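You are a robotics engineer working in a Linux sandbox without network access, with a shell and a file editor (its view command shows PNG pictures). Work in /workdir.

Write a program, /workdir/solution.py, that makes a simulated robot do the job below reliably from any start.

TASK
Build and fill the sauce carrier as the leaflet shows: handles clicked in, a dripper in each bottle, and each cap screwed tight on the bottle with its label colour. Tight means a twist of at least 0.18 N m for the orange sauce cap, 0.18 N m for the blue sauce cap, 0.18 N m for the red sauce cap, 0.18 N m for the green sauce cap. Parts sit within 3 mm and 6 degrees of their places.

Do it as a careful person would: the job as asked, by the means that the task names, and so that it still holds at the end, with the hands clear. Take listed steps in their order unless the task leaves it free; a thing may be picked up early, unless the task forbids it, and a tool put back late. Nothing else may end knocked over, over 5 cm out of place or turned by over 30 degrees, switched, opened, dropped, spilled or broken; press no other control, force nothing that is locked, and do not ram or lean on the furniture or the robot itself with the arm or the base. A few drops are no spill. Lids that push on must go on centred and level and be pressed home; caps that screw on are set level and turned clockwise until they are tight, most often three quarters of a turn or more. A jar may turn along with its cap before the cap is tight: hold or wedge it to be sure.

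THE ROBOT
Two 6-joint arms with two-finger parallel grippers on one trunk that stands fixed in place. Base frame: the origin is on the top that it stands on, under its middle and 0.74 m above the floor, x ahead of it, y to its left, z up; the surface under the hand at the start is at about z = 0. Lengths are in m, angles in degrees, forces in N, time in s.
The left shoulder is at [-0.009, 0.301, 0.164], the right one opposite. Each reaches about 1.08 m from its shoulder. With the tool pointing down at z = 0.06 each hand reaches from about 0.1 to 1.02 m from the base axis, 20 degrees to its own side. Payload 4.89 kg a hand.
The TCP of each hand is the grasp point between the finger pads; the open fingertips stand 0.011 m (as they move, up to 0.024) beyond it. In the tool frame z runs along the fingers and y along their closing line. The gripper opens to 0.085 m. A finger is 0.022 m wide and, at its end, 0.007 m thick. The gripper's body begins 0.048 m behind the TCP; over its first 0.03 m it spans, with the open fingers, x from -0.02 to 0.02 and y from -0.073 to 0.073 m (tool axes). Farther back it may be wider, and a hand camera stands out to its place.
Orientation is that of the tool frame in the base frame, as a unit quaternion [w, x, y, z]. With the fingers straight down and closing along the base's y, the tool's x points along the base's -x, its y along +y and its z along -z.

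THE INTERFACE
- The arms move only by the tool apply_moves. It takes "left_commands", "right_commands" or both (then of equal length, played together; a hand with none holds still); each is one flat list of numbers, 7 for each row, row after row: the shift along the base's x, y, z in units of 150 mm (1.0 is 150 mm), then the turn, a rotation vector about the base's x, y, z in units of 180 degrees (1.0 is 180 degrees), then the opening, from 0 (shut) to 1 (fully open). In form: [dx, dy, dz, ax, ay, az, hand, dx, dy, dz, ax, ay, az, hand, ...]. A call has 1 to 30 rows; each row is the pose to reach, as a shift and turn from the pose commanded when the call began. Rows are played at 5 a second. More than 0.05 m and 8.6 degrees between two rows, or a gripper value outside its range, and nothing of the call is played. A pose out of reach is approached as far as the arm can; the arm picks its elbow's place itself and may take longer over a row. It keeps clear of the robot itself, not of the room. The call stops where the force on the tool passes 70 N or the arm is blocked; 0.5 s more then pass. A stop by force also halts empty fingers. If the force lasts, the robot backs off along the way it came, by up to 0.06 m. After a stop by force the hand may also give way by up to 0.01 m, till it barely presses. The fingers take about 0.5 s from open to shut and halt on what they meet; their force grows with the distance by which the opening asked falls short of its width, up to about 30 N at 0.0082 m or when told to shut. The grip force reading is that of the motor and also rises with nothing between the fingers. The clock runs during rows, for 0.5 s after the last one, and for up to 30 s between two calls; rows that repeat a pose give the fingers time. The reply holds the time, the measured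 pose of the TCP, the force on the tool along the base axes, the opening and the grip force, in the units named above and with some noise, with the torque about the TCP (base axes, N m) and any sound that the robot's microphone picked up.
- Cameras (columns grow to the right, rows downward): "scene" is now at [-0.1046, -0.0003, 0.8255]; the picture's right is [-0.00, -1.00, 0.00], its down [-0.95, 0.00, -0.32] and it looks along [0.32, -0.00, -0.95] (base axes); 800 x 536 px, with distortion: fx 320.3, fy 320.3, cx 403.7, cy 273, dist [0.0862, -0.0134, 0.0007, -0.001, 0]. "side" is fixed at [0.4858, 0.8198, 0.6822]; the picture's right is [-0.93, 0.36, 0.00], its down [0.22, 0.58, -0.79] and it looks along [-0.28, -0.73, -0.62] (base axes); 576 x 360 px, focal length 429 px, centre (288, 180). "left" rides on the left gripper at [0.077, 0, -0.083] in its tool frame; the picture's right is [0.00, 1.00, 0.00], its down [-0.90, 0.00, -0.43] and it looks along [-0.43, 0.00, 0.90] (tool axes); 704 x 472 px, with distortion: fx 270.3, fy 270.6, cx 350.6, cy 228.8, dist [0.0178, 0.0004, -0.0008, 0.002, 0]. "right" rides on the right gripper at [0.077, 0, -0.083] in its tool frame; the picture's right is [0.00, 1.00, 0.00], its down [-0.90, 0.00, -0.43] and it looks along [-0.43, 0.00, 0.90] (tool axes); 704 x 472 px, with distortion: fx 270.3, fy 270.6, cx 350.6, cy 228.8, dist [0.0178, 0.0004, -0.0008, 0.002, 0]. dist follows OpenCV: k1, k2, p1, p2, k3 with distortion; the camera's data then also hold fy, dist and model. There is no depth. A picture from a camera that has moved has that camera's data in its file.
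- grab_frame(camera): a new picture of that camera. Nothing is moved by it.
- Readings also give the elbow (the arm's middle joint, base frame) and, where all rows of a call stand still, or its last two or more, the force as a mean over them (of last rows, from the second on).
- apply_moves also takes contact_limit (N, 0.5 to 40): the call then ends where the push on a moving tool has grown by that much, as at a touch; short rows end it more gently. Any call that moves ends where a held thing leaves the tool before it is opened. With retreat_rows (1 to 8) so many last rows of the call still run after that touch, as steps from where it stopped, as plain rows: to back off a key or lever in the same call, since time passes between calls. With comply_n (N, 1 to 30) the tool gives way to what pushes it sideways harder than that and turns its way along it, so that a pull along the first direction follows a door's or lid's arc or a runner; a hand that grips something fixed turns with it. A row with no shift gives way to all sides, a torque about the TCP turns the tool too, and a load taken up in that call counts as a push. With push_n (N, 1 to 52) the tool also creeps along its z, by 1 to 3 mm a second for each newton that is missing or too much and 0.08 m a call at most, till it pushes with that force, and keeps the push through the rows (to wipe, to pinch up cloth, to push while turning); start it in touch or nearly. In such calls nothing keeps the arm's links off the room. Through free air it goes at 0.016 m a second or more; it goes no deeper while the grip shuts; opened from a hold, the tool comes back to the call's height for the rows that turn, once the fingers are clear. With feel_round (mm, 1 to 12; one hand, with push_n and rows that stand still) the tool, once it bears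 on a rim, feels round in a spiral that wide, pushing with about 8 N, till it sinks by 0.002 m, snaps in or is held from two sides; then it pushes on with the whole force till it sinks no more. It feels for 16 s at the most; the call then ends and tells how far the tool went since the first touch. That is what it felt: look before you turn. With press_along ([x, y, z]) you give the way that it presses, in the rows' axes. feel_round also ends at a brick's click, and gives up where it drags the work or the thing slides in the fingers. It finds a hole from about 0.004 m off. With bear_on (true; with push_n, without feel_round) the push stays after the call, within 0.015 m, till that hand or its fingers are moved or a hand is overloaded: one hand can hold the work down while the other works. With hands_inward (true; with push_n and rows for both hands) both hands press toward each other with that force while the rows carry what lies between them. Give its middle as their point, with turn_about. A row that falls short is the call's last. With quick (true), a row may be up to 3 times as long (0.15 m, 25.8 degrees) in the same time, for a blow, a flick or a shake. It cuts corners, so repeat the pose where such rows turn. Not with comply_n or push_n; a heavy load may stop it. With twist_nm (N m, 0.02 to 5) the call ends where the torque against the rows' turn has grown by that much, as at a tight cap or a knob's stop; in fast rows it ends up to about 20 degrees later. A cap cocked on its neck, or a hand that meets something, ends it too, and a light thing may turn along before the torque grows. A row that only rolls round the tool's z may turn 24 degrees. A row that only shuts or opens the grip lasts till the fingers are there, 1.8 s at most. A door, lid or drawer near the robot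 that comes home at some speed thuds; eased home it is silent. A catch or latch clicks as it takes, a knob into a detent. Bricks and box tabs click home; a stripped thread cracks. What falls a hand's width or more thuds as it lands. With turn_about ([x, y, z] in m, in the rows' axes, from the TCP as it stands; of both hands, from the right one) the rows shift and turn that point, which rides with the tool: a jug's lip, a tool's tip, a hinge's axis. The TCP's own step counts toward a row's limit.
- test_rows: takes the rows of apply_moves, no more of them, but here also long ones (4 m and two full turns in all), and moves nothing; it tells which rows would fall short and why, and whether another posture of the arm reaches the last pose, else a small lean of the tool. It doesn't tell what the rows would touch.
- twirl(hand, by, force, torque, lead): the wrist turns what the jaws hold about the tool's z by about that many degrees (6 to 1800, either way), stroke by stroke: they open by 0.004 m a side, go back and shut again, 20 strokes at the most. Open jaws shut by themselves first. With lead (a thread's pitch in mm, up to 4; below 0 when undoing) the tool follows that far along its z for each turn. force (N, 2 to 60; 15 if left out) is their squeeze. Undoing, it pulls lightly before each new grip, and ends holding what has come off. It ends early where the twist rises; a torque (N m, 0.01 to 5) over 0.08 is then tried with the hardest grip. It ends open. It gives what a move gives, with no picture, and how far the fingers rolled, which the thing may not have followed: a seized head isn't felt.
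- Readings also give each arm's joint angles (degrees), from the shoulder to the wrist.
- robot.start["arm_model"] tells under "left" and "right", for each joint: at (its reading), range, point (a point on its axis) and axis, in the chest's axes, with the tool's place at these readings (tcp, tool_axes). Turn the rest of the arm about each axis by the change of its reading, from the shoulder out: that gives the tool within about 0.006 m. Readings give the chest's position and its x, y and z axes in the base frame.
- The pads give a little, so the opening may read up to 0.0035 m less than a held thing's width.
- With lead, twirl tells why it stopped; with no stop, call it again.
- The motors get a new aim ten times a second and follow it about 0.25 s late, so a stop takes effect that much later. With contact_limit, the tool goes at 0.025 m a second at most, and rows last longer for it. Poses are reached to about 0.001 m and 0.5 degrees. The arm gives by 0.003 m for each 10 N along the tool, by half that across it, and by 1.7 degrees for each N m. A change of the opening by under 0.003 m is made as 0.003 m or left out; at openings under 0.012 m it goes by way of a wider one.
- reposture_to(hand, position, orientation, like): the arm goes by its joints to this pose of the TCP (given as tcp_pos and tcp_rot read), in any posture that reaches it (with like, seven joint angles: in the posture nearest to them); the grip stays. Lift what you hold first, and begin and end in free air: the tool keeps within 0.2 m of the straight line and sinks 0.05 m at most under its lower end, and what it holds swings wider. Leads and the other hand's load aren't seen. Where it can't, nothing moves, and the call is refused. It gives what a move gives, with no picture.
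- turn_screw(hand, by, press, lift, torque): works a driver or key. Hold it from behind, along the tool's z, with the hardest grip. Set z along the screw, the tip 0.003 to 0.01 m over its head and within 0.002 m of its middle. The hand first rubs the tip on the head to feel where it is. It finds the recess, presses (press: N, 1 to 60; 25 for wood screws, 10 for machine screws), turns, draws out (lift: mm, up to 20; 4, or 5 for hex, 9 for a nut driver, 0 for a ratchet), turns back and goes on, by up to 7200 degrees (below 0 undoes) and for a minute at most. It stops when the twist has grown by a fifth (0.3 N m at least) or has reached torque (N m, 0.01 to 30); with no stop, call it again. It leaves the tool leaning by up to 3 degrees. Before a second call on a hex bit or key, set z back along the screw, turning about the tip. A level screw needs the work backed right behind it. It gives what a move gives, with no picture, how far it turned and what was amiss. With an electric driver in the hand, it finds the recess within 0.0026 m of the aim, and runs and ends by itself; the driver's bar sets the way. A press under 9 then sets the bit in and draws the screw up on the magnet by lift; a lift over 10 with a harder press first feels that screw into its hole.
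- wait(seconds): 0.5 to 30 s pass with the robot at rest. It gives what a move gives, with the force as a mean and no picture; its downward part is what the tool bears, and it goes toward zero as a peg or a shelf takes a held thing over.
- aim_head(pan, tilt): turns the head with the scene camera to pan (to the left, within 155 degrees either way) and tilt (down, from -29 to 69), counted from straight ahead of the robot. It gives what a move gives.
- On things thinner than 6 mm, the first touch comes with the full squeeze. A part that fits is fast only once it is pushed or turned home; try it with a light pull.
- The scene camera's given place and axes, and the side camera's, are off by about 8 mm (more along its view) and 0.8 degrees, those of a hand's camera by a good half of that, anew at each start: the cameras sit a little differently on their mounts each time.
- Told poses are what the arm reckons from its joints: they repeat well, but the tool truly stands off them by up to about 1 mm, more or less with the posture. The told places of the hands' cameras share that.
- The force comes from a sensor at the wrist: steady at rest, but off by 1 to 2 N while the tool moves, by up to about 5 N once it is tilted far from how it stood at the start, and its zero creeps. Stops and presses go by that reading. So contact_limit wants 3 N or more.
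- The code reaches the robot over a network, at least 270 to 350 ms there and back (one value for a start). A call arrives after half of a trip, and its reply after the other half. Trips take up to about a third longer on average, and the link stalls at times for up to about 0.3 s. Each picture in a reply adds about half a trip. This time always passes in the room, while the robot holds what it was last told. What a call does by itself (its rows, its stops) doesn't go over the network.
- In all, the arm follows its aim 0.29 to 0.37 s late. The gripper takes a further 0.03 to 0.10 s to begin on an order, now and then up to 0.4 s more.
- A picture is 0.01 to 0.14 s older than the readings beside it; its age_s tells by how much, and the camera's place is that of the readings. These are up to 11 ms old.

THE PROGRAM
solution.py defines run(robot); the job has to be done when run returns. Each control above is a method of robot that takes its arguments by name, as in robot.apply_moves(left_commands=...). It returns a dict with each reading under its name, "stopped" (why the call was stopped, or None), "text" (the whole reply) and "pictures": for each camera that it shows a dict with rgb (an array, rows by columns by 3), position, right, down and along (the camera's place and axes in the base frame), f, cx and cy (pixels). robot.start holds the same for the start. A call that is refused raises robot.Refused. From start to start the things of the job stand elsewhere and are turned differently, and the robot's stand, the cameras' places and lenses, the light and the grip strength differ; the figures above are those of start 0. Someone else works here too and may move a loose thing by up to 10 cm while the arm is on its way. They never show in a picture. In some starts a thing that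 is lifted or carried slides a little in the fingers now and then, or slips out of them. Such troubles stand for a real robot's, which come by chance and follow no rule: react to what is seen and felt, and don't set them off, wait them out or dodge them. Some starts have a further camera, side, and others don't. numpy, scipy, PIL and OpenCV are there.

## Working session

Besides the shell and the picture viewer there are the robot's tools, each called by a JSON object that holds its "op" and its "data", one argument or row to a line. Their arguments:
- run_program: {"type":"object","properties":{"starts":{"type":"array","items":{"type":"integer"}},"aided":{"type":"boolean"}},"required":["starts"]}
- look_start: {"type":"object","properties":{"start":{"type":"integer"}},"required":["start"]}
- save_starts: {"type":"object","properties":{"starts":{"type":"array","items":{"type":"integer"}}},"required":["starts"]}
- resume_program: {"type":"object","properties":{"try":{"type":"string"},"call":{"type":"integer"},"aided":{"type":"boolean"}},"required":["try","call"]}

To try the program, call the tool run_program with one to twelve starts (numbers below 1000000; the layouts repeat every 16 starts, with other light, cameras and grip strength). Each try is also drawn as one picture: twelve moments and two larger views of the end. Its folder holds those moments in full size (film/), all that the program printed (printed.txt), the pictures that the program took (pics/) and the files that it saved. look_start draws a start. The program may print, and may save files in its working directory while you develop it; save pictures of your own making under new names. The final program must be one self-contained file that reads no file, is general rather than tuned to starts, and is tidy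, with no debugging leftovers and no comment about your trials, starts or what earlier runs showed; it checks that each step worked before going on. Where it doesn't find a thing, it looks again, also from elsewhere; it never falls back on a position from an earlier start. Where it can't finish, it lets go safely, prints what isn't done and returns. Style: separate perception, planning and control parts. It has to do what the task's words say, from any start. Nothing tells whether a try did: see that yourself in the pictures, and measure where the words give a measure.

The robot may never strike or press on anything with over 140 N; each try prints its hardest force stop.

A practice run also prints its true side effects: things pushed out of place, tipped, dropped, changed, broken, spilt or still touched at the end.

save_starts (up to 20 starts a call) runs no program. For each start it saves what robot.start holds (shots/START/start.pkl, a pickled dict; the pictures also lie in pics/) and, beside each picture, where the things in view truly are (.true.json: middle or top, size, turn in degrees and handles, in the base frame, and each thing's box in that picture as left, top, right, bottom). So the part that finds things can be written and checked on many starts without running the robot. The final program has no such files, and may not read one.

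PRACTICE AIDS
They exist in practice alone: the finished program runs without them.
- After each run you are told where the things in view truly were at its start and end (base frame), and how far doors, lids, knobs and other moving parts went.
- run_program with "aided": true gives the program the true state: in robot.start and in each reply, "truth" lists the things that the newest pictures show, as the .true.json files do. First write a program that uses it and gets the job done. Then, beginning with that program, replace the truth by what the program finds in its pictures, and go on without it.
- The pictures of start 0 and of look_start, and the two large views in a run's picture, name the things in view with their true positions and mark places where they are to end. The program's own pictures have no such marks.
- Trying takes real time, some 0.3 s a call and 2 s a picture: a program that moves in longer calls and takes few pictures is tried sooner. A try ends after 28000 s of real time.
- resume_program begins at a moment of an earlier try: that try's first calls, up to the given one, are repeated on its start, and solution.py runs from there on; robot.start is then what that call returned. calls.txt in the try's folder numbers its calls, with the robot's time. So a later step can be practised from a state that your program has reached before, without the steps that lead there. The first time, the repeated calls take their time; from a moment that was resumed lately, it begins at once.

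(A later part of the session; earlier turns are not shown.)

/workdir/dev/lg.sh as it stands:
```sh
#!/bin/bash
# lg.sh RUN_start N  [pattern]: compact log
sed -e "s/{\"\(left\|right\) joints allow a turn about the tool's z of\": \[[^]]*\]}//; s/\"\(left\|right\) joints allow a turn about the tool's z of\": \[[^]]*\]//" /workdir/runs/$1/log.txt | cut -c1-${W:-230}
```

{"op": "run_program", "data": {
  "starts": [33,35,56,57,48,50,52,49,53,58,59,60],
  "aided": true
}}

```text
start 33: the program ran to its end; ended at 1436 s after 630 calls; force stops 0; side effects: none; picture: runs/026_start33/film.png
truly, at the start (base frame, m): sauce carrier base middle [0.343, 0.135, 0.036], turned -131.0 degrees; notched side slat middle [0.455, 0.45, 0.032], turned -90.0 degrees; notched side slat middle [0.397, 0.45, 0.032], turned -90.0 degrees; divider middle [0.335, 0.538, 0.032], turned -90.0 degrees; divider middle [0.335, 0.45, 0.032], turned -90.0 degrees; divider middle [0.335, 0.362, 0.032], turned -90.0 degrees; comeback sauce bottle middle [0.3, -0.21, 0.075], turned -90.0 degrees; white dripper middle [0.44, -0.06, 0.015], turned -90.0 degrees; ranch sauce bottle middle [0.44, -0.21, 0.075], turned -90.0 degrees; white dripper middle [0.37, -0.06, 0.015], turned -90.0 degrees; hot pepper sauce bottle middle [0.218, -0.157, 0.075], turned -117.0 degrees; white dripper middle [0.3, -0.06, 0.015], turned -90.0 degrees; green tomato sauce bottle middle [0.37, -0.21, 0.075], turned -90.0 degrees; white dripper middle [0.23, -0.06, 0.015], turned -90.0 degrees; wire carrier handle middle [0.255, 0.51, 0.041], turned 0.0 degrees; wire carrier handle middle [0.255, 0.39, 0.041], turned 0.0 degrees
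truly, at the end (base frame, m): sauce carrier base middle [0.343, 0.135, 0.036], turned -131.0 degrees; notched side slat middle [0.32, 0.155, 0.04], turned -131.0 degrees; notched side slat middle [0.366, 0.115, 0.04], turned -131.0 degrees; divider middle [0.306, 0.092, 0.04], turned 139.0 degrees; divider middle [0.38, 0.178, 0.04], turned 139.0 degrees; divider middle [0.343, 0.134, 0.04], turned 139.0 degrees; comeback sauce bottle middle [0.399, 0.199, 0.083], turned -169.0 degrees; white dripper middle [0.399, 0.2, 0.156], turned 157.0 degrees; ranch sauce bottle middle [0.361, 0.157, 0.083], turned 157.0 degrees; white dripper middle [0.287, 0.071, 0.156], turned 153.0 degrees; hot pepper sauce bottle middle [0.325, 0.113, 0.083], turned 155.0 degrees; white dripper middle [0.361, 0.157, 0.156], turned 165.0 degrees; green tomato sauce bottle middle [0.287, 0.07, 0.083], turned 167.0 degrees; white dripper middle [0.325, 0.113, 0.156], turned 166.0 degrees; wire carrier handle middle [0.259, 0.038, 0.089], turned -131.0 degrees; wire carrier handle middle [0.427, 0.231, 0.089], turned -131.0 degrees
165 INJECT topple blue toward 242
170 Setback: the bottle slipped out of the fingers.
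630 The carrier is built and filled.
calls 630 sim 1436 cpu 171

start 35: the program ran to its end; ended at 1549 s after 698 calls; force stops 0; side effects: none; picture: runs/026_start35/film.png
truly, at the start (base frame, m): sauce carrier base middle [0.332, 0.142, 0.036], turned -84.0 degrees; notched side slat middle [0.455, 0.45, 0.032], turned -90.0 degrees; notched side slat middle [0.397, 0.45, 0.032], turned -90.0 degrees; divider middle [0.335, 0.538, 0.032], turned -90.0 degrees; divider middle [0.335, 0.45, 0.032], turned -90.0 degrees; divider middle [0.335, 0.362, 0.032], turned -90.0 degrees; comeback sauce bottle middle [0.3, -0.21, 0.075], turned -90.0 degrees; white dripper middle [0.44, -0.06, 0.015], turned -90.0 degrees; ranch sauce bottle middle [0.44, -0.21, 0.075], turned -90.0 degrees; white dripper middle [0.37, -0.06, 0.015], turned -90.0 degrees; hot pepper sauce bottle middle [0.091, -0.132, 0.071], turned 27.0 degrees; white dripper middle [0.3, -0.06, 0.015], turned -90.0 degrees; green tomato sauce bottle middle [0.37, -0.21, 0.075], turned -90.0 degrees; white dripper middle [0.23, -0.06, 0.015], turned -90.0 degrees; wire carrier handle middle [0.255, 0.51, 0.041], turned 0.0 degrees; wire carrier handle middle [0.255, 0.39, 0.041], turned 0.0 degrees
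truly, at the end (base frame, m): sauce carrier base middle [0.333, 0.142, 0.036], turned -84.0 degrees; notched side slat middle [0.363, 0.146, 0.04], turned -84.0 degrees; notched side slat middle [0.303, 0.14, 0.04], turned -84.0 degrees; divider middle [0.339, 0.087, 0.04], turned -174.0 degrees; divider middle [0.327, 0.2, 0.04], turned -174.0 degrees; divider middle [0.333, 0.143, 0.04], turned -174.0 degrees; comeback sauce bottle middle [0.323, 0.227, 0.083], turned -164.0 degrees; white dripper middle [0.342, 0.059, 0.156], turned 153.0 degrees; ranch sauce bottle middle [0.33, 0.171, 0.083], turned 166.0 degrees; white dripper middle [0.331, 0.171, 0.156], turned 166.0 degrees; hot pepper sauce bottle middle [0.336, 0.115, 0.083], turned -80.0 degrees; white dripper middle [0.324, 0.227, 0.156], turned -177.0 degrees; green tomato sauce bottle middle [0.341, 0.059, 0.083], turned 170.0 degrees; white dripper middle [0.336, 0.115, 0.156], turned 160.0 degrees; wire carrier handle middle [0.347, 0.015, 0.089], turned -84.0 degrees; wire carrier handle middle [0.32, 0.27, 0.089], turned -84.0 degrees
146 Setback: the bottle slipped out of the fingers.
178 INJECT topple blue toward 49
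183 Setback: the bottle slipped out of the fingers.
698 The carrier is built and filled.
calls 698 sim 1549 cpu 182

start 56: the program ran to its end; ended at 1752 s after 455 calls; force stops 0; side effects: none; picture: runs/026_start56/film.png
truly, at the start (base frame, m): sauce carrier base middle [0.348, 0.253, 0.036], turned -131.0 degrees; notched side slat middle [0.455, 0.55, 0.032], turned -90.0 degrees; notched side slat middle [0.397, 0.55, 0.032], turned -90.0 degrees; divider middle [0.335, 0.638, 0.032], turned -90.0 degrees; divider middle [0.335, 0.55, 0.032], turned -90.0 degrees; divider middle [0.335, 0.462, 0.032], turned -90.0 degrees; comeback sauce bottle middle [0.3, -0.11, 0.075], turned -90.0 degrees; white dripper middle [0.44, 0.04, 0.015], turned -90.0 degrees; ranch sauce bottle middle [0.44, -0.11, 0.075], turned -90.0 degrees; white dripper middle [0.37, 0.04, 0.015], turned -90.0 degrees; hot pepper sauce bottle middle [0.149, -0.14, 0.071], turned -116.0 degrees; white dripper middle [0.3, 0.04, 0.015], turned -90.0 degrees; green tomato sauce bottle middle [0.37, -0.11, 0.075], turned -90.0 degrees; white dripper middle [0.23, 0.04, 0.015], turned -90.0 degrees; wire carrier handle middle [0.255, 0.61, 0.041], turned 0.0 degrees; wire carrier handle middle [0.255, 0.49, 0.041], turned 0.0 degrees
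truly, at the end (base frame, m): sauce carrier base middle [0.35, 0.253, 0.036], turned -130.0 degrees; notched side slat middle [0.374, 0.234, 0.04], turned -130.0 degrees; notched side slat middle [0.327, 0.274, 0.04], turned -130.0 degrees; divider middle [0.367, 0.629, 0.039], turned -91.0 degrees; divider middle [0.387, 0.298, 0.04], turned 140.0 degrees; divider middle [0.351, 0.254, 0.04], turned 140.0 degrees; comeback sauce bottle middle [0.3, -0.11, 0.075], turned -90.0 degrees; white dripper middle [0.44, 0.04, 0.015], turned -90.0 degrees; ranch sauce bottle middle [0.44, -0.11, 0.075], turned -90.0 degrees; white dripper middle [0.37, 0.04, 0.015], turned -90.0 degrees; hot pepper sauce bottle middle [0.149, -0.14, 0.071], turned -116.0 degrees; white dripper middle [0.3, 0.04, 0.015], turned -90.0 degrees; green tomato sauce bottle middle [0.37, -0.11, 0.075], turned -90.0 degrees; white dripper middle [0.23, 0.04, 0.015], turned -90.0 degrees; wire carrier handle middle [0.282, 0.616, 0.041], turned -4.0 degrees; wire carrier handle middle [0.269, 0.496, 0.041], turned -4.0 degrees
248 Setback: the divider does not go down into its place.
264 Setback: the left arm does not see the divider where it was.
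271 Setback: the left arm does not see the divider where it was.
285 Setback: the fingers did not close on the divider.
338 Setback: it can't find: divider.
370 Trying another viewpoint: the left arm has no free way.
370 Trying another viewpoint: the left arm has no free way.
370 Trying another viewpoint: the left arm has no free way.
370 Trying another viewpoint: the left arm has no free way.
370 Trying another viewpoint: the left arm has no free way.
370 Trying another viewpoint: the left arm has no free way.
370 Setback: no viewpoint can be reached.
400 Trying another viewpoint: the left arm has no free way.
400 Trying another viewpoint: the left arm has no free way.
400 Trying another viewpoint: the left arm has no free way.
400 Trying another viewpoint: the left arm has no free way.
400 Trying another viewpoint: the left arm has no free way.
400 Trying another viewpoint: the left arm has no free way.
400 Setback: no viewpoint can be reached.
452 Setback: it can't find: divider.
455 Not done: divider, orange bottle, blue bottle, red bottle, green bottle, orange dripper, blue dripper, red dri
calls 455 sim 1751 cpu 840

start 57: the program ran to its end; ended at 1623 s after 716 calls; force stops 0; side effects: none; picture: runs/026_start57/film.png
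truly, at the start (base frame, m): sauce carrier base middle [0.309, 0.582, 0.036], turned 18.0 degrees; notched side slat middle [0.455, 0.85, 0.032], turned -90.0 degrees; notched side slat middle [0.397, 0.85, 0.032], turned -90.0 degrees; divider middle [0.335, 0.938, 0.032], turned -90.0 degrees; divider middle [0.335, 0.85, 0.032], turned -90.0 degrees; divider middle [0.335, 0.762, 0.032], turned -90.0 degrees; comeback sauce bottle middle [0.3, 0.19, 0.075], turned -90.0 degrees; white dripper middle [0.44, 0.34, 0.015], turned -90.0 degrees; ranch sauce bottle middle [0.44, 0.19, 0.075], turned -90.0 degrees; white dripper middle [0.37, 0.34, 0.015], turned -90.0 degrees; hot pepper sauce bottle middle [0.1, 0.165, 0.071], turned 31.0 degrees; white dripper middle [0.3, 0.34, 0.015], turned -90.0 degrees; green tomato sauce bottle middle [0.37, 0.19, 0.075], turned -90.0 degrees; white dripper middle [0.23, 0.34, 0.015], turned -90.0 degrees; wire carrier handle middle [0.255, 0.91, 0.041], turned 0.0 degrees; wire carrier handle middle [0.255, 0.79, 0.041], turned 0.0 degrees
truly, at the end (base frame, m): sauce carrier base middle [0.339, 0.592, 0.036], turned 4.0 degrees; notched side slat middle [0.337, 0.623, 0.04], turned -176.0 degrees; notched side slat middle [0.342, 0.562, 0.04], turned 4.0 degrees; divider middle [0.396, 0.596, 0.04], turned -85.0 degrees; divider middle [0.283, 0.589, 0.04], turned -86.0 degrees; divider middle [0.34, 0.592, 0.04], turned -86.0 degrees; comeback sauce bottle middle [0.254, 0.586, 0.083], turned -118.0 degrees; white dripper middle [0.254, 0.586, 0.156], turned -141.0 degrees; ranch sauce bottle middle [0.311, 0.59, 0.083], turned -132.0 degrees; white dripper middle [0.426, 0.599, 0.156], turned -180.0 degrees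; hot pepper sauce bottle middle [0.368, 0.595, 0.083], turned 6.0 degrees; white dripper middle [0.311, 0.59, 0.156], turned -163.0 degrees; green tomato sauce bottle middle [0.426, 0.599, 0.083], turned -150.0 degrees; wire carrier handle middle [0.212, 0.583, 0.089], turned 4.0 degrees; wire carrier handle middle [0.467, 0.602, 0.089], turned 4.0 degrees; orange sauce cap middle [0.254, 0.586, 0.155], turned -19.0 degrees
173 INJECT topple red toward 119
178 Setback: the bottle slipped out of the fingers.
716 The carrier is built and filled.
calls 716 sim 1623 cpu 202

start 48: the program ran to its end; ended at 1855 s after 813 calls; force stops 0; side effects: none; picture: runs/026_start48/film.png
truly, at the start (base frame, m): sauce carrier base middle [0.23, -0.019, 0.036], turned -34.0 degrees; notched side slat middle [0.406, 0.3, 0.032], turned -90.0 degrees; notched side slat middle [0.348, 0.3, 0.032], turned -90.0 degrees; divider middle [0.286, 0.388, 0.032], turned -90.0 degrees; divider middle [0.286, 0.3, 0.032], turned -90.0 degrees; divider middle [0.286, 0.212, 0.032], turned -90.0 degrees; comeback sauce bottle middle [0.25, -0.36, 0.075], turned -90.0 degrees; white dripper middle [0.39, -0.21, 0.015], turned -90.0 degrees; ranch sauce bottle middle [0.39, -0.36, 0.075], turned -90.0 degrees; white dripper middle [0.32, -0.21, 0.015], turned -90.0 degrees; hot pepper sauce bottle middle [-0.048, -0.181, 0.023], turned 44.0 degrees; white dripper middle [0.25, -0.21, 0.015], turned -90.0 degrees; green tomato sauce bottle middle [0.32, -0.36, 0.075], turned -90.0 degrees; white dripper middle [0.18, -0.21, 0.015], turned -90.0 degrees; wire carrier handle middle [0.206, 0.36, 0.041], turned 0.0 degrees; wire carrier handle middle [0.206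, 0.24, 0.041], turned 0.0 degrees
truly, at the end (base frame, m): sauce carrier base middle [0.232, -0.019, 0.036], turned -48.0 degrees; notched side slat middle [0.255, 0.001, 0.04], turned -48.0 degrees; notched side slat middle [0.21, -0.04, 0.04], turned -48.0 degrees; divider middle [0.27, -0.062, 0.04], turned -137.0 degrees; divider middle [0.195, 0.023, 0.04], turned -138.0 degrees; divider middle [0.233, -0.019, 0.04], turned -137.0 degrees; comeback sauce bottle middle [0.175, 0.044, 0.083], turned -165.0 degrees; white dripper middle [0.175, 0.044, 0.156], turned 151.0 degrees; ranch sauce bottle middle [0.213, 0.002, 0.083], turned -141.0 degrees; white dripper middle [0.213, 0.002, 0.156], turned -177.0 degrees; hot pepper sauce bottle middle [0.251, -0.04, 0.083], turned 45.0 degrees; white dripper middle [0.251, -0.04, 0.156], turned 175.0 degrees; green tomato sauce bottle middle [0.288, -0.082, 0.083], turned -157.0 degrees; white dripper middle [0.288, -0.082, 0.156], turned 152.0 degrees; wire carrier handle middle [0.318, -0.114, 0.089], turned -48.0 degrees; wire carrier handle middle [0.146, 0.076, 0.089], turned 132.0 degrees
242 INJECT topple red toward -2
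247 Setback: the bottle slipped out of the fingers.
813 The carrier is built and filled.
calls 813 sim 1855 cpu 266

start 50: the program ran to its end; ended at 759 s after 224 calls; force stops 0; side effects: none; picture: runs/026_start50/film.png
truly, at the start (base frame, m): sauce carrier base middle [0.309, 0.59, 0.036], turned -91.0 degrees; notched side slat middle [0.405, 0.9, 0.032], turned -90.0 degrees; notched side slat middle [0.347, 0.9, 0.032], turned -90.0 degrees; divider middle [0.285, 0.988, 0.032], turned -90.0 degrees; divider middle [0.285, 0.9, 0.032], turned -90.0 degrees; divider middle [0.285, 0.812, 0.032], turned -90.0 degrees; comeback sauce bottle middle [0.251, 0.24, 0.075], turned -90.0 degrees; white dripper middle [0.391, 0.389, 0.015], turned -90.0 degrees; ranch sauce bottle middle [0.391, 0.239, 0.075], turned -90.0 degrees; white dripper middle [0.321, 0.39, 0.015], turned -90.0 degrees; hot pepper sauce bottle middle [0.039, 0.13, 0.023], turned 169.0 degrees; white dripper middle [0.251, 0.39, 0.015], turned -90.0 degrees; green tomato sauce bottle middle [0.321, 0.24, 0.075], turned -90.0 degrees; white dripper middle [0.181, 0.39, 0.015], turned -90.0 degrees; wire carrier handle middle [0.205, 0.96, 0.041], turned 0.0 degrees; wire carrier handle middle [0.205, 0.84, 0.041], turned 0.0 degrees
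truly, at the end (base frame, m): sauce carrier base middle [0.308, 0.59, 0.036], turned -91.0 degrees; notched side slat middle [0.338, 0.589, 0.04], turned -91.0 degrees; notched side slat middle [0.278, 0.59, 0.04], turned -91.0 degrees; divider middle [0.309, 0.647, 0.04], turned 179.0 degrees; divider middle [0.283, 0.9, 0.032], turned -90.0 degrees; divider middle [0.308, 0.59, 0.04], turned -1.0 degrees; comeback sauce bottle middle [0.251, 0.24, 0.075], turned -90.0 degrees; white dripper middle [0.391, 0.389, 0.015], turned -90.0 degrees; ranch sauce bottle middle [0.391, 0.239, 0.075], turned -90.0 degrees; white dripper middle [0.321, 0.39, 0.015], turned -90.0 degrees; hot pepper sauce bottle middle [0.039, 0.13, 0.023], turned 169.0 degrees; white dripper middle [0.251, 0.39, 0.015], turned -90.0 degrees; green tomato sauce bottle middle [0.321, 0.24, 0.075], turned -90.0 degrees; white dripper middle [0.181, 0.39, 0.015], turned -90.0 degrees; wire carrier handle middle [0.205, 0.96, 0.041], turned 0.0 degrees; wire carrier handle middle [0.205, 0.84, 0.041], turned 0.0 degrees
125 Setback: the divider slipped out of the fingers.
163 Setback: the left arm does not see the divider where it was.
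169 Setback: the left arm does not see the divider where it was.
173 Setback: the left arm does not see the divider where it was.
185 Setback: the left arm does not see the divider where it was.
192 Setback: the left arm does not see the divider where it was.
197 Setback: the left arm does not see the divider where it was.
210 Setback: the left arm does not see the divider where it was.
222 Setback: the left arm does not see the divider where it was.
224 Not done: divider, orange bottle, blue bottle, red bottle, green bottle, orange dripper, blue dripper, red dri
calls 224 sim 759 cpu 286

start 52: the program ran to its end; ended at 1830 s after 796 calls; force stops 0; side effects: none; picture: runs/026_start52/film.png
truly, at the start (base frame, m): sauce carrier base middle [0.237, 0.013, 0.036], turned 163.0 degrees; notched side slat middle [0.406, 0.3, 0.032], turned -90.0 degrees; notched side slat middle [0.348, 0.3, 0.032], turned -90.0 degrees; divider middle [0.286, 0.388, 0.032], turned -90.0 degrees; divider middle [0.286, 0.3, 0.032], turned -90.0 degrees; divider middle [0.286, 0.212, 0.032], turned -90.0 degrees; comeback sauce bottle middle [0.25, -0.36, 0.075], turned -90.0 degrees; white dripper middle [0.39, -0.179, 0.014], turned 53.0 degrees; ranch sauce bottle middle [0.39, -0.36, 0.075], turned -90.0 degrees; white dripper middle [0.301, -0.176, 0.015], turned -125.0 degrees; hot pepper sauce bottle middle [0.369, -0.212, 0.026], turned 108.0 degrees; white dripper middle [0.25, -0.21, 0.015], turned -90.0 degrees; green tomato sauce bottle middle [0.32, -0.36, 0.075], turned -90.0 degrees; white dripper middle [0.18, -0.21, 0.015], turned -90.0 degrees; wire carrier handle middle [0.206, 0.36, 0.041], turned 0.0 degrees; wire carrier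 handle middle [0.206, 0.24, 0.041], turned 0.0 degrees
truly, at the end (base frame, m): sauce carrier base middle [0.25, 0.009, 0.036], turned 150.0 degrees; notched side slat middle [0.234, -0.017, 0.04], turned -30.0 degrees; notched side slat middle [0.265, 0.036, 0.04], turned -30.0 degrees; divider middle [0.299, -0.02, 0.04], turned -120.0 degrees; divider middle [0.249, 0.01, 0.04], turned -120.0 degrees; divider middle [0.201, 0.038, 0.04], turned 60.0 degrees; comeback sauce bottle middle [0.324, -0.033, 0.083], turned -171.0 degrees; white dripper middle [0.177, 0.052, 0.156], turned -176.0 degrees; ranch sauce bottle middle [0.275, -0.006, 0.083], turned -154.0 degrees; white dripper middle [0.323, -0.033, 0.156], turned 112.0 degrees; hot pepper sauce bottle middle [0.226, 0.024, 0.083], turned -31.0 degrees; white dripper middle [0.275, -0.005, 0.156], turned 162.0 degrees; green tomato sauce bottle middle [0.177, 0.052, 0.083], turned -139.0 degrees; white dripper middle [0.226, 0.024, 0.156], turned 159.0 degrees; wire carrier handle middle [0.14, 0.074, 0.089], turned -30.0 degrees; wire carrier handle middle [0.361, -0.055, 0.089], turned -30.0 degrees
235 INJECT topple red toward 2
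240 Setback: the bottle slipped out of the fingers.
319 Setback: the right arm does not see the dripper where it was.
796 The carrier is built and filled.
calls 796 sim 1829 cpu 262

start 49: the program ran to its end; ended at 1729 s after 764 calls; force stops 0; side effects: none; picture: runs/026_start49/film.png
truly, at the start (base frame, m): sauce carrier base middle [0.343, 0.135, 0.036], turned -131.0 degrees; notched side slat middle [0.455, 0.45, 0.032], turned -90.0 degrees; notched side slat middle [0.397, 0.45, 0.032], turned -90.0 degrees; divider middle [0.335, 0.538, 0.032], turned -90.0 degrees; divider middle [0.335, 0.45, 0.032], turned -90.0 degrees; divider middle [0.335, 0.362, 0.032], turned -90.0 degrees; comeback sauce bottle middle [0.3, -0.21, 0.075], turned -90.0 degrees; white dripper middle [0.44, -0.06, 0.015], turned -90.0 degrees; ranch sauce bottle middle [0.44, -0.21, 0.075], turned -90.0 degrees; white dripper middle [0.37, -0.06, 0.015], turned -90.0 degrees; hot pepper sauce bottle middle [0.218, -0.157, 0.075], turned -117.0 degrees; white dripper middle [0.3, -0.06, 0.015], turned -90.0 degrees; green tomato sauce bottle middle [0.37, -0.21, 0.075], turned -90.0 degrees; white dripper middle [0.23, -0.06, 0.015], turned -90.0 degrees; wire carrier handle middle [0.255, 0.51, 0.041], turned 0.0 degrees; wire carrier handle middle [0.255, 0.39, 0.041], turned 0.0 degrees
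truly, at the end (base frame, m): sauce carrier base middle [0.345, 0.136, 0.036], turned -131.0 degrees; notched side slat middle [0.368, 0.115, 0.04], turned -131.0 degrees; notched side slat middle [0.322, 0.155, 0.04], turned -131.0 degrees; divider middle [0.307, 0.092, 0.04], turned -42.0 degrees; divider middle [0.383, 0.178, 0.04], turned 139.0 degrees; divider middle [0.345, 0.135, 0.04], turned 139.0 degrees; comeback sauce bottle middle [0.401, 0.199, 0.083], turned -166.0 degrees; white dripper middle [0.402, 0.199, 0.156], turned 163.0 degrees; ranch sauce bottle middle [0.364, 0.157, 0.083], turned 180.0 degrees; white dripper middle [0.288, 0.071, 0.156], turned 159.0 degrees; hot pepper sauce bottle middle [0.326, 0.115, 0.083], turned -156.0 degrees; white dripper middle [0.364, 0.157, 0.156], turned 158.0 degrees; green tomato sauce bottle middle [0.288, 0.071, 0.083], turned -175.0 degrees; white dripper middle [0.326, 0.114, 0.156], turned 153.0 degrees; wire carrier handle middle [0.26, 0.039, 0.089], turned -131.0 degrees; wire carrier handle middle [0.43, 0.231, 0.089], turned -132.0 degrees
192 INJECT topple red toward 38
197 Setback: the bottle slipped out of the fingers.
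533 Setback: the fingers did not close on the cap.
764 The carrier is built and filled.
calls 764 sim 1729 cpu 247

start 53: the program ran to its end; ended at 1513 s after 705 calls; force stops 0; side effects: none; picture: runs/026_start53/film.png
truly, at the start (base frame, m): sauce carrier base middle [0.32, 0.119, 0.036], turned -20.0 degrees; notched side slat middle [0.455, 0.45, 0.032], turned -90.0 degrees; notched side slat middle [0.397, 0.45, 0.032], turned -90.0 degrees; divider middle [0.335, 0.538, 0.032], turned -90.0 degrees; divider middle [0.335, 0.45, 0.032], turned -90.0 degrees; divider middle [0.335, 0.362, 0.032], turned -90.0 degrees; comeback sauce bottle middle [0.3, -0.21, 0.075], turned -90.0 degrees; white dripper middle [0.44, -0.06, 0.015], turned -90.0 degrees; ranch sauce bottle middle [0.44, -0.21, 0.075], turned -90.0 degrees; white dripper middle [0.37, -0.06, 0.015], turned -90.0 degrees; hot pepper sauce bottle middle [0.095, -0.091, 0.071], turned 65.0 degrees; white dripper middle [0.3, -0.06, 0.015], turned -90.0 degrees; green tomato sauce bottle middle [0.37, -0.21, 0.075], turned -90.0 degrees; white dripper middle [0.23, -0.06, 0.015], turned -90.0 degrees; wire carrier handle middle [0.255, 0.51, 0.041], turned 0.0 degrees; wire carrier handle middle [0.255, 0.39, 0.041], turned 0.0 degrees
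truly, at the end (base frame, m): sauce carrier base middle [0.322, 0.118, 0.036], turned -21.0 degrees; notched side slat middle [0.311, 0.089, 0.04], turned 159.0 degrees; notched side slat middle [0.332, 0.146, 0.04], turned 159.0 degrees; divider middle [0.375, 0.098, 0.04], turned -111.0 degrees; divider middle [0.268, 0.138, 0.04], turned -111.0 degrees; divider middle [0.322, 0.117, 0.04], turned -111.0 degrees; comeback sauce bottle middle [0.242, 0.148, 0.083], turned -35.0 degrees; white dripper middle [0.296, 0.126, 0.156], turned 159.0 degrees; ranch sauce bottle middle [0.296, 0.126, 0.083], turned 172.0 degrees; white dripper middle [0.402, 0.088, 0.156], turned 141.0 degrees; hot pepper sauce bottle middle [0.349, 0.108, 0.083], turned -20.0 degrees; white dripper middle [0.242, 0.148, 0.156], turned 151.0 degrees; green tomato sauce bottle middle [0.402, 0.088, 0.083], turned 158.0 degrees; white dripper middle [0.349, 0.108, 0.156], turned 166.0 degrees; wire carrier handle middle [0.5, 0.454, 0.012], turned 1.0 degrees; wire carrier handle middle [0.202, 0.163, 0.089], turned -20.0 degrees
121 Setback: the divider slipped out of the fingers.
156 INJECT topple orange toward 218
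161 Setback: the bottle slipped out of the fingers.
692 Setback: the handle slipped out of the fingers.
694 Setback: no hand can bring the handle.
696 Setback: no hand can bring the handle.
698 Setback: no hand can bring the handle.
700 Setback: no hand can bring the handle.
701 Setback: no hand can bring the handle.
702 Setback: no hand can bring the handle.
703 Setback: no hand can bring the handle.
705 Not done: handle.
calls 705 sim 1512 cpu 178

start 58: the program ran to its end; ended at 1159 s after 540 calls; force stops 1, the hardest at 85 N; side effects: none; picture: runs/026_start58/film.png
truly, at the start (base frame, m): sauce carrier base middle [0.333, 0.497, 0.036], turned -111.0 degrees; notched side slat middle [0.405, 0.8, 0.032], turned -90.0 degrees; notched side slat middle [0.347, 0.8, 0.032], turned -90.0 degrees; divider middle [0.285, 0.888, 0.032], turned -90.0 degrees; divider middle [0.285, 0.8, 0.032], turned -90.0 degrees; divider middle [0.285, 0.712, 0.032], turned -90.0 degrees; comeback sauce bottle middle [0.25, 0.14, 0.075], turned -90.0 degrees; white dripper middle [0.39, 0.29, 0.015], turned -90.0 degrees; ranch sauce bottle middle [0.39, 0.14, 0.075], turned -90.0 degrees; white dripper middle [0.32, 0.29, 0.015], turned -90.0 degrees; hot pepper sauce bottle middle [0.079, 0.103, 0.071], turned -165.0 degrees; white dripper middle [0.25, 0.29, 0.015], turned -90.0 degrees; green tomato sauce bottle middle [0.32, 0.14, 0.075], turned -90.0 degrees; wire carrier handle middle [0.205, 0.86, 0.041], turned 0.0 degrees; wire carrier handle middle [0.205, 0.74, 0.041], turned 0.0 degrees; orange sauce cap middle [0.32, 0.215, 0.019], turned -90.0 degrees
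truly, at the end (base frame, m): sauce carrier base middle [0.328, 0.477, 0.036], turned -112.0 degrees; notched side slat middle [0.3, 0.488, 0.04], turned -112.0 degrees; notched side slat middle [0.412, 0.457, 0.015], turned -105.0 degrees; divider middle [0.308, 0.423, 0.04], turned 158.0 degrees; divider middle [0.348, 0.529, 0.04], turned 157.0 degrees; divider middle [0.328, 0.476, 0.04], turned 158.0 degrees; comeback sauce bottle middle [0.358, 0.555, 0.083], turned -7.0 degrees; white dripper middle [0.389, 0.287, 0.015], turned -90.0 degrees; ranch sauce bottle middle [0.337, 0.503, 0.083], turned -22.0 degrees; white dripper middle [0.319, 0.287, 0.015], turned -90.0 degrees; hot pepper sauce bottle middle [0.318, 0.45, 0.083], turned -13.0 degrees; white dripper middle [0.404, 0.363, 0.02], turned -120.0 degrees; green tomato sauce bottle middle [0.297, 0.399, 0.083], turned -38.0 degrees; white dripper middle [0.179, 0.286, 0.015], turned -90.0 degrees; wire carrier handle middle [0.205, 0.86, 0.041], turned 0.0 degrees; wire carrier handle middle [0.205, 0.74, 0.041], turned 0.0 degrees
138 Setback: the left arm met something.
144 Setback: the left arm met something.
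153 Setback: the right arm met something.
156 Setback: the right arm stopped in row 10 (right hand): the force on the tool passed its limit at 85 N (the rea
162 Setback: the left arm met something.
168 Setback: the left arm met something.
173 Setback: the left arm met something.
182 Setback: the right arm met something.
329 INJECT topple red toward 81
334 Setback: the bottle slipped out of the fingers.
438 Setback: the fingers did not close on the dripper.
450 Setback: the fingers did not close on the dripper.
467 Setback: the fingers did not close on the dripper.
482 Setback: the fingers did not close on the dripper.
494 Setback: the fingers did not close on the dripper.
509 Setback: the fingers did not close on the dripper.
521 Setback: the fingers did not close on the dripper.
537 Setback: the fingers did not close on the dripper.
540 Not done: slat, orange dripper, blue dripper, red dripper, green dripper, orange cap, blue cap, red cap, green
calls 540 sim 1159 cpu 149

start 59: the program ran to its end; ended at 1644 s after 751 calls; force stops 0; side effects: none; picture: runs/026_start59/film.png
truly, at the start (base frame, m): sauce carrier base middle [0.332, 0.155, 0.036], turned -91.0 degrees; notched side slat middle [0.455, 0.45, 0.032], turned -90.0 degrees; notched side slat middle [0.397, 0.45, 0.032], turned -90.0 degrees; divider middle [0.335, 0.538, 0.032], turned -90.0 degrees; divider middle [0.335, 0.45, 0.032], turned -90.0 degrees; divider middle [0.335, 0.362, 0.032], turned -90.0 degrees; comeback sauce bottle middle [0.3, -0.21, 0.075], turned -90.0 degrees; white dripper middle [0.44, -0.06, 0.015], turned -90.0 degrees; ranch sauce bottle middle [0.44, -0.21, 0.075], turned -90.0 degrees; white dripper middle [0.37, -0.06, 0.015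], turned -90.0 degrees; hot pepper sauce bottle middle [0.084, -0.145, 0.071], turned -16.0 degrees; white dripper middle [0.3, -0.06, 0.015], turned -90.0 degrees; green tomato sauce bottle middle [0.37, -0.21, 0.075], turned -90.0 degrees; white dripper middle [0.23, -0.06, 0.015], turned -90.0 degrees; wire carrier handle middle [0.255, 0.51, 0.041], turned 0.0 degrees; wire carrier handle middle [0.255, 0.39, 0.041], turned 0.0 degrees
truly, at the end (base frame, m): sauce carrier base middle [0.333, 0.156, 0.036], turned -91.0 degrees; notched side slat middle [0.302, 0.157, 0.04], turned -91.0 degrees; notched side slat middle [0.363, 0.156, 0.04], turned -91.0 degrees; divider middle [0.333, 0.099, 0.04], turned 179.0 degrees; divider middle [0.334, 0.213, 0.04], turned 179.0 degrees; divider middle [0.332, 0.156, 0.04], turned 179.0 degrees; comeback sauce bottle middle [0.334, 0.242, 0.083], turned -178.0 degrees; white dripper middle [0.332, 0.072, 0.156], turned 131.0 degrees; ranch sauce bottle middle [0.334, 0.185, 0.083], turned 170.0 degrees; white dripper middle [0.334, 0.185, 0.156], turned 164.0 degrees; hot pepper sauce bottle middle [0.333, 0.129, 0.083], turned -7.0 degrees; white dripper middle [0.335, 0.242, 0.156], turned -178.0 degrees; green tomato sauce bottle middle [0.332, 0.072, 0.083], turned 155.0 degrees; white dripper middle [0.333, 0.129, 0.156], turned 176.0 degrees; wire carrier handle middle [0.331, 0.028, 0.089], turned -91.0 degrees; wire carrier handle middle [0.335, 0.284, 0.089], turned -91.0 degrees
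114 Setback: the divider slipped out of the fingers.
213 INJECT topple red toward -12
218 Setback: the bottle slipped out of the fingers.
751 The carrier is built and filled.
calls 751 sim 1644 cpu 196

start 60: the program ran to its end; ended at 1912 s after 401 calls; force stops 0; side effects: none; picture: runs/026_start60/film.png
truly, at the start (base frame, m): sauce carrier base middle [0.331, 0.283, 0.036], turned 178.0 degrees; notched side slat middle [0.455, 0.65, 0.032], turned -90.0 degrees; notched side slat middle [0.397, 0.65, 0.032], turned -90.0 degrees; divider middle [0.335, 0.738, 0.032], turned -90.0 degrees; divider middle [0.335, 0.65, 0.032], turned -90.0 degrees; divider middle [0.335, 0.562, 0.032], turned -90.0 degrees; comeback sauce bottle middle [0.3, -0.01, 0.075], turned -90.0 degrees; white dripper middle [0.44, 0.14, 0.015], turned -90.0 degrees; ranch sauce bottle middle [0.44, -0.01, 0.075], turned -90.0 degrees; white dripper middle [0.37, 0.14, 0.015], turned -90.0 degrees; hot pepper sauce bottle middle [0.126, -0.041, 0.071], turned 172.0 degrees; white dripper middle [0.3, 0.14, 0.015], turned -90.0 degrees; green tomato sauce bottle middle [0.37, -0.01, 0.075], turned -90.0 degrees; white dripper middle [0.23, 0.14, 0.015], turned -90.0 degrees; wire carrier handle middle [0.255, 0.71, 0.041], turned 0.0 degrees; wire carrier handle middle [0.255, 0.59, 0.041], turned 0.0 degrees
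truly, at the end (base frame, m): sauce carrier base middle [0.328, 0.269, 0.036], turned -169.0 degrees; notched side slat middle [0.322, 0.298, 0.04], turned -169.0 degrees; notched side slat middle [0.372, 0.247, 0.052], turned -147.0 degrees; divider middle [0.335, 0.738, 0.032], turned -90.0 degrees; divider middle [0.335, 0.65, 0.032], turned -90.0 degrees; divider middle [0.335, 0.562, 0.032], turned -90.0 degrees; comeback sauce bottle middle [0.3, -0.01, 0.075], turned -90.0 degrees; white dripper middle [0.44, 0.14, 0.015], turned -90.0 degrees; ranch sauce bottle middle [0.44, -0.01, 0.075], turned -90.0 degrees; white dripper middle [0.37, 0.14, 0.015], turned -90.0 degrees; hot pepper sauce bottle middle [0.126, -0.041, 0.071], turned 172.0 degrees; white dripper middle [0.3, 0.14, 0.015], turned -90.0 degrees; green tomato sauce bottle middle [0.37, -0.01, 0.075], turned -90.0 degrees; white dripper middle [0.23, 0.14, 0.015], turned -90.0 degrees; wire carrier handle middle [0.255, 0.71, 0.041], turned 0.0 degrees; wire carrier handle middle [0.255, 0.59, 0.041], turned 0.0 degrees
68 Setback: the slat slipped out of the fingers.
116 Setback: it can't find: slat.
165 Setback: it can't find: slat.
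209 Trying another viewpoint: the left arm has no free way.
212 Setback: it can't find: slat.
260 Setback: it can't find: slat.
298 Setback: the left arm does not see the slat where it was.
349 Setback: it can't find: slat.
398 Setback: it can't find: slat.
401 Not done: slat, divider, divider, divider, orange bottle, blue bottle, red bottle, green bottle, orange drippe
calls 401 sim 1912 cpu 914
```

```bash
cd /workdir && cat dev/lc.sh && dev/lc.sh 026_start56 135 250 | cut -c1-210 | head -70
```

```text
#!/bin/bash
# lc.sh RUN_startS FROM TO : very compact log
W=400 /workdir/dev/lg.sh $1 | grep -v "  route ->\|update cpu[0-9.]* $\| n1  p" | awk -v a=$2 -v b=$3 '($1>=a && $1<=b)' | sed -e "s/{'stopped': 'stopped in row \([0-9]*\).*/STOP\1/; s/{'contact_limit': [0-9]*}/cl/; s/ cpu[0-9.]*//; s/  */ /g" | cut -d' ' -f1,3- | cut -c1-${C:-170}
137 mv l n17 cl p[317.2 207.6 117.1] w4.8 F[ 0.9 -1. 0.1] T[ 0.12 0.08 -0.04] STOP4
137 lower_load -> 0.0457
138 mv l n2 p[317.7 206.9 120. ] w4.8 F[ 0.8 -0.7 -0.4] T[ 0.11 0.1 -0.04] 
138 lower_load left [310. 212.6 12. ] 0.0487
139 mv l n2 cl p[316.3 207.3 119.6] w4.8 F[ 1.1 -1. -0.3] T[ 0.14 0.14 -0.04] 
140 mv l n18 cl p[315.7 208. 113.9] w4.8 F[ 0.9 -1. 0.1] T[ 0.12 0.11 -0.05] STOP6
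140 lower_load -> 0.0425
141 mv l n2 p[316.1 207.3 116.9] w4.8 F[ 1.1 -0.8 -0.6] T[ 0.12 0.15 -0.04] 
141 lower_load left [310. 211.5 12. ] 0.0455
142 mv l n2 cl p[316.7 206.4 116.9] w4.8 F[ 1. -1.5 -0.4] T[ 0.22 0.14 -0.05] 
147 mv l n17 cl p[315.9 206.3 92.7] w4.8 F[ 0.8 -1. 0.7] T[ 0.12 0.08 -0.02] STOP15
147 lower_load -> 0.0213
148 mv l n2 p[315.9 206. 95.4] w4.8 F[ 0.7 -1.2 -0.2] T[ 0.18 0.09 -0.07] 
148 lower_load left [311.1 211.5 12. ] 0.0243
149 mv l n2 cl p[317.8 206.2 96.3] w4.8 F[ 0.8 -1. -0.2] T[ 0.14 0.11 -0.05] 
152 mv l n22 cl p[317. 206.2 92.5] w4.8 F[ 0.8 -1. 1.1] T[ 0.17 0.12 -0.04] STOP4
152 lower_load -> 0.0211
153 mv l n2 p[317.1 205.9 95.4] w4.8 F[ 1.1 -1.5 -0.3] T[ 0.2 0.11 -0.08] 
154 mv l n5 p[317.1 205.9 148.6] w4.8 F[ 1. -1.2 -0.6] T[ 0.19 0.14 -0.06] 
155 inhand divider [0. 0. 0. 0. 0. 0.] sup0.62 true-est[-4.6 3.8 1.8] yaw139.0 tilt27
155 closeup True < base [348.1 255.3 0. ] y-130.2 up1.00 loose> moved[ 0.62 -0.18 0.21] sup0.61 true-est[-0.1 -0.3 -0. ] yaw-130.0 tilt0
156 mv l n3 p[317.6 206.2 140. ] w4.8 F[ 1.1 -1.1 0.2] T[ 0.13 0.12 -0.02] 
156 lower_load left [311.4 211.7 12. ] 0.0580
157 mv l n4 cl p[317.8 206.4 129.6] w4.8 F[ 1. -1.3 0.3] T[ 0.15 0.09 -0.04] 
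158 mv l n20 cl p[317. 206.7 116.7] w4.8 F[ 0.9 -1.3 -0.3] T[ 0.2 0.15 -0.03] STOP10
158 lower_load -> 0.0453
159 mv l n2 p[318.1 206.4 119.9] w4.8 F[ 0.2 -1.4 -0.3] T[ 0.05 0.13 -0.04] 
159 lower_load left [312.6 212.4 12. ] 0.0483
160 mv l n2 cl p[318.9 206.9 120.2] w4.8 F[ 0.7 -1.1 -0.4] T[ 0.17 0.11 -0.06] 
164 mv l n18 cl p[318.1 207.6 117.1] w4.8 F[ 0.5 -0.6 -0.3] T[ 0.19 0.16 -0.04] STOP5
164 lower_load -> 0.0457
165 mv l n2 p[319. 207.4 120.4] w4.8 F[ 1.2 -1.1 -0.5] T[ 0.17 0.18 -0.03] 
165 lower_load left [311.4 213.1 12. ] 0.0487
166 mv l n2 cl p[317.6 207.6 119.9] w4.8 F[ 0.7 -1.2 -0.2] T[ 0.16 0.09 -0.05] 
167 mv l n18 cl p[317.7 207.3 115.6] w4.8 F[-0.9 -1.6 0.6] T[ 0.1 0.16 -0.02] STOP5
167 lower_load -> 0.0442
168 mv l n2 p[317.6 207.4 118.5] w4.8 F[ 0.9 -1.1 -0.5] T[ 0.17 0.13 -0.05] 
168 lower_load left [310.1 212.4 12. ] 0.0472
169 mv l n2 cl p[316.7 206.8 118.4] w4.8 F[ 1.1 -1. -0.5] T[ 0.18 0.15 -0.03] 
175 mv l n17 cl p[316.3 207.6 93.5] w4.8 F[ 1. -1.4 0.6] T[ 0.17 0.1 -0.04] STOP15
175 lower_load -> 0.0221
176 mv l n2 p[316.3 207.5 96. ] w4.8 F[ 0.9 -1. -0.2] T[ 0.15 0.1 -0.04] 
176 lower_load left [310.1 211. 12. ] 0.0251
177 mv l n2 cl p[317.3 205.8 97.1] w4.8 F[ 0.9 -0.9 -0.5] T[ 0.13 0.14 -0.03] 
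180 mv l n22 cl p[316.1 205.6 93. ] w4.8 F[ 1.4 -1.1 0.2] T[ 0.15 0.15 -0.02] STOP4
180 lower_load -> 0.0216
181 mv l n2 p[316.3 205.5 96. ] w4.8 F[ 1.1 -1. -0.5] T[ 0.17 0.15 -0.02] 
181 lower_load left [311.4 210.3 12. ] 0.0246
182 mv l n2 cl p[317.4 205.4 95.8] w4.8 F[ 0.7 -0.7 -0.2] T[ 0.11 0.08 -0.04] 
187 mv l n22 cl p[317.2 205.6 92.4] w4.8 F[ 1. -1.1 0.8] T[ 0.15 0.13 -0.04] STOP5
187 lower_load -> 0.0210
188 mv l n2 p[318.1 205.1 95.4] w4.8 F[ 0.9 -1.2 -0.5] T[ 0.21 0.12 -0.05] 
188 lower_load left [312.6 211. 12. ] 0.0240
189 mv l n2 cl p[319. 205.5 95.4] w4.8 F[-0.4 -1.6 -0.2] T[ 0.14 0.07 -0.06] 
191 mv l n21 cl p[318.1 206.1 92.4] w4.8 F[ 0.6 -1.1 0.8] T[ 0.18 0.13 -0.04] STOP4
191 lower_load -> 0.0210
192 mv l n2 p[318.2 205.9 95.1] w4.8 F[ 0.4 -1.6 0.2] T[0.13 0.17 0. ] 
193 mv l n5 p[318.7 206. 148.7] w4.8 F[ 0.6 -1.5 -0.5] T[ 0.22 0.1 -0.08] 
194 inhand divider [-2.72 -0.03 5.35 0. 0. 0. ] sup0.55 true-est[-4.6 4.6 7.7] yaw140.0 tilt27
194 closeup True < base [348.8 254.8 0. ] y-130.1 up1.00 loose> moved[ 0.64 -0.49 0.13] sup0.56 true-est[-0.8 -0.8 -0. ] yaw-130.0 tilt0
195 mv l n2 p[318.7 205.9 146.3] w4.8 F[ 1.1 -0.6 0.1] T[ 0.09 0.13 -0.01] 
195 lower_load left [312.1 211.1 12. ] 0.0580
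196 mv l n4 cl p[318.4 205.9 136. ] w4.8 F[ 0.9 -1. 0.2] T[ 0.14 0.08 -0.01] 
201 mv l n20 cl p[318.4 206.1 98.8] w4.8 F[ 0.6 -1.2 0.1] T[ 0.13 0.07 -0.02] 
202 mv l n20 cl p[318.4 206.5 92.4] w4.8 F[ 0.8 -1.1 0.8] T[ 0.16 0.13 -0.01] STOP6
202 lower_load -> 0.0150
203 mv l n2 p[319. 206.6 95.3] w4.8 F[ 0.4 -1.7 -0.5] T[ 0.17 0.1 -0.03] 
203 lower_load left [314.1 212. 12. ] 0.0180
204 mv l n2 cl p[320. 206. 95.2] w4.8 F[-1.7 -2.9 0.1] T[ 0.1 0.18 -0.13] 
206 mv l n18 cl p[320.7 206.5 94.8] w4.8 F[ 1.1 -1.4 -0.6] T[ 0.19 0.18 -0.02] STOP4
```

```bash
cd /workdir && dev/lc.sh 026_start56 88 137 | cut -c1-190
```

```text
88 mv l n3 p[347.7 255. 141.2] w4.8 F[-0.4 0.2 0.4] T[-0.04 -0.07 0.02] 
88 lower_load left [347.7 254.5 12. ] 0.0580
89 mv l n4 cl p[347.8 254.1 130.5] w4.8 F[ 0.5 -0.1 0.6] T[0.01 0.05 0.01] 
93 mv l n20 cl p[348. 254.2 93.7] w4.8 F[0.4 0.2 0.5] T[-0.05 0.07 0.01] 
94 mv l n20 cl p[347.8 254.4 72.7] w4.8 F[0.2 0.4 1.2] T[-0.02 0.02 -0.02] STOP14
94 lower_load -> 0.0002
95 mv l n2 p[347.8 254.4 72.7] w18.9 F[ 0. -0.1 0.6] T[ 0.02 0. -0.01] 
96 mv l n5 p[347.4 254.6 142.6] w18.9 F[ 0.3 0.2 -0.3] T[-0.04 0.02 -0.01] 
97 closeup True < divider [348. 254.5 12. ] y-40.1 up1.00 fitted> moved[ 0.28 -0. 0.24] sup0.41 true-est[0. 0.5 0. ] yaw139.0 tilt0
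97 find base divider
97 pick_up < divider [333.7 549.7 4. ] y90.5 up1.00 loose> T(left w5 lean0 c0.57)
97 stand_before left < divider [333.7 549.7 4. ] y90.5 up1.00 loose> [-0. 0. 61.3] 0.0260
97 route [-0.11 0.3 0.22 -0. 0. -0.6 ] [ 0.9 0.27 0.21 -0. 0. 0.68] 0.0260 []
98 mv l n19 p[334. 549.6 135.9] w25.9 F[ 0.2 -0.6 0. ] T[0.1 0.02 0.01] 
99 closeup True < divider [334.3 549.5 4. ] y90.6 up1.00 loose> moved[ 0.66 -0.15 0.06] sup0.67 true-est[0.7 0.5 0. ] yaw-90.0 tilt0
100 mv l n3 p[334. 549.5 105.4] w25.9 F[0.5 0.1 0.6] T[-0.04 0.06 0. ] 
101 mv l n10 cl p[334.5 549.6 64.9] w25.9 F[0.3 0. 0.8] T[-0.01 0.05 0. ] 
102 mv l n2 p[334.5 549.6 65.1] w4.8 F[ 0.6 -0.1 1.2] T[-0.01 0.05 0. ] 
103 mv l n5 p[334.2 549.4 124.5] w4.8 F[ 0. 0. -0.1] T[-0.02 0. -0.01] 
103 insert left divider(-57, 0, 12) [0. 0. 0.]
104 inhand divider [0. 0. 0. 0. 0. 0.] sup0.65 true-est[-0.2 0.7 -0.6] yaw-89.0 tilt0
104 route [ 0.9 0.27 0.2 -0. 0. 0.69] [ 0.04 0.32 0.23 -0. -0. -0.74] 0.0048 [[ 0.04 -0. 0.03] [-0.04 0. 0.01] [-0.03 -0. 0.06]
105 mv l n19 p[384.4 297.5 167.1] w4.8 F[0.3 0.2 0.3] T[-0.02 0.06 -0.01] 
106 mv l n2 p[384.3 298.4 149.9] w4.8 F[0.6 0.2 0.8] T[-0.04 0.05 0.02] 
107 inhand divider [0. 0. 0. 0. 0. 0.] sup0.63 true-est[ 0.6 0.7 -0. ] yaw140.0 tilt0
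107 closeup True < base [348. 254.2 0. ] y-130.2 up1.00 loose> moved[ 0.41 -0.44 -0.03] sup0.65 true-est[-1. 0.8 -0. ] yaw-131.0 tilt0
108 mv l n3 p[385.1 297.5 142. ] w4.8 F[ 0.3 -0.3 0.9] T[0.04 0.02 0.01] 
108 lower_load left [384.8 297.7 12. ] 0.0580
109 mv l n4 cl p[384.8 297.7 131.3] w4.8 F[0.2 0.3 0.5] T[-0.05 0. -0.01] 
110 mv l n20 cl p[385.1 297.7 94.2] w4.8 F[0.3 0.2 0.6] T[-0.04 0.02 0.01] 
111 mv l n20 cl p[384.8 297.7 73.4] w4.8 F[-0.1 0.1 1.4] T[-0.03 -0.06 0.02] STOP13
111 lower_load -> 0.0005
112 mv l n2 p[384.9 297.7 73.4] w18.9 F[0.2 0. 1. ] T[-0.03 0. 0.01] 
113 mv l n5 p[385.1 297.8 143.3] w18.9 F[0. 0.1 0.3] T[-0.02 -0.04 -0.05] 
114 closeup True < divider [384.8 297.6 12. ] y-39.9 up1.00 fitted> moved[-0.06 -0.13 0.29] sup0.43 true-est[0.2 0.4 0. ] yaw140.0 tilt0
114 find base divider
114 pick_up < divider [333.7 637.4 4. ] y90.3 up1.00 loose> T(left w5 lean0 c0.60)
114 stand_before left < divider [333.7 637.4 4. ] y90.3 up1.00 loose> [-0. 0. 61.3] 0.0260
114 route [ 0.04 0.32 0.22 0. -0. -0.74] [ 1.06 0.32 0.21 -0. 0. 0.51] 0.0260 []
115 mv l n19 p[333.6 638.1 135.3] w25.9 F[ 0.2 -0.1 0.6] T[ 0.01 0.01 -0.02] 
116 closeup True < divider [334.6 637.4 4. ] y90.7 up1.00 loose> moved[ 0.9 -0.04 0.44] sup0.57 true-est[0.4 0.6 0. ] yaw-90.0 tilt0
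117 mv l n3 p[334.3 636.6 104.8] w25.9 F[-0.1 -0.1 0.8] T[ 0. -0.03 0.03] 
118 mv l n9 cl p[335.2 637.4 66.1] w25.9 F[0.2 0.2 1. ] T[-0.03 0.02 0. ] 
122 mv l n2 p[334.3 637.4 65.3] w4.8 F[0.2 0.2 0.4] T[-0.05 0.01 -0.02] 
123 mv l n5 p[334.6 636.7 125.1] w4.8 F[ 0. -0.2 -0.3] T[ 0.03 -0.03 -0.01] 
123 insert left divider(57, 0, 12) [0. 0. 0.]
124 inhand divider [-14.44 0. -2.46 0. -19.42 0. ] sup0.62 true-est[ 0.3 -3.7 -0.5] yaw-89.0 tilt0
124 route [ 1.06 0.32 0.2 -0. -0. 0.52] [-0.37 0.39 0.21 0.32 0.11 -0.32] 0.0048 [[ 0.03 -0. 0.04] [-0.03 0. -0.01] [-0.04 -0. 0.05]
125 mv l n19 p[315.6 207.2 181.1] w4.8 F[ 0.9 -0.3 0.1] T[ 0.06 0.1 -0.02] 
126 mv l n2 p[315.5 207.1 149.3] w4.8 F[ 0.8 -0.7 0.5] T[0.07 0.09 0. ] 
127 inhand divider [-5.32 0. -2.28 0. -7.65 0. ] sup0.74 true-est[-4.2 4.4 0.9] yaw140.0 tilt20
127 closeup True < base [347.5 255.4 0. ] y-130.4 up1.00 loose> moved[-0.24 1.27 -0.21] sup0.71 true-est[-0.5 -0.4 -0. ] yaw-131.0 tilt0
128 mv l n3 p[317.1 206.5 140.5] w4.8 F[ 0.9 -1. 0. ] T[ 0.13 0.09 -0.03] 
128 lower_load left [310.6 212. 12. ] 0.0580
129 mv l n4 cl p[317.2 206.6 129.7] w4.8 F[ 1. -1. 0.4] T[ 0.11 0.1 -0.02] 
132 mv l n20 cl p[316.3 207.4 115.6] w4.8 F[ 0.1 -0.5 0.2] T[ 0.14 0.06 -0.04] STOP10
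132 lower_load -> 0.0442
133 mv l n2 p[316.9 207.2 118.7] w4.8 F[ 1. -0.9 -0.3] T[ 0.14 0.13 -0.04] 
133 lower_load left [311.1 212.6 12. ] 0.0472
134 mv l n2 cl p[316.9 207.2 118.7] w4.8 F[ 0.8 -1. -0.4] T[ 0.16 0.11 -0.05] 
137 mv l n17 cl p[317.2 207.6 117.1] w4.8 F[ 0.9 -1. 0.1] T[ 0.12 0.08 -0.04] STOP4
137 lower_load -> 0.0457
```

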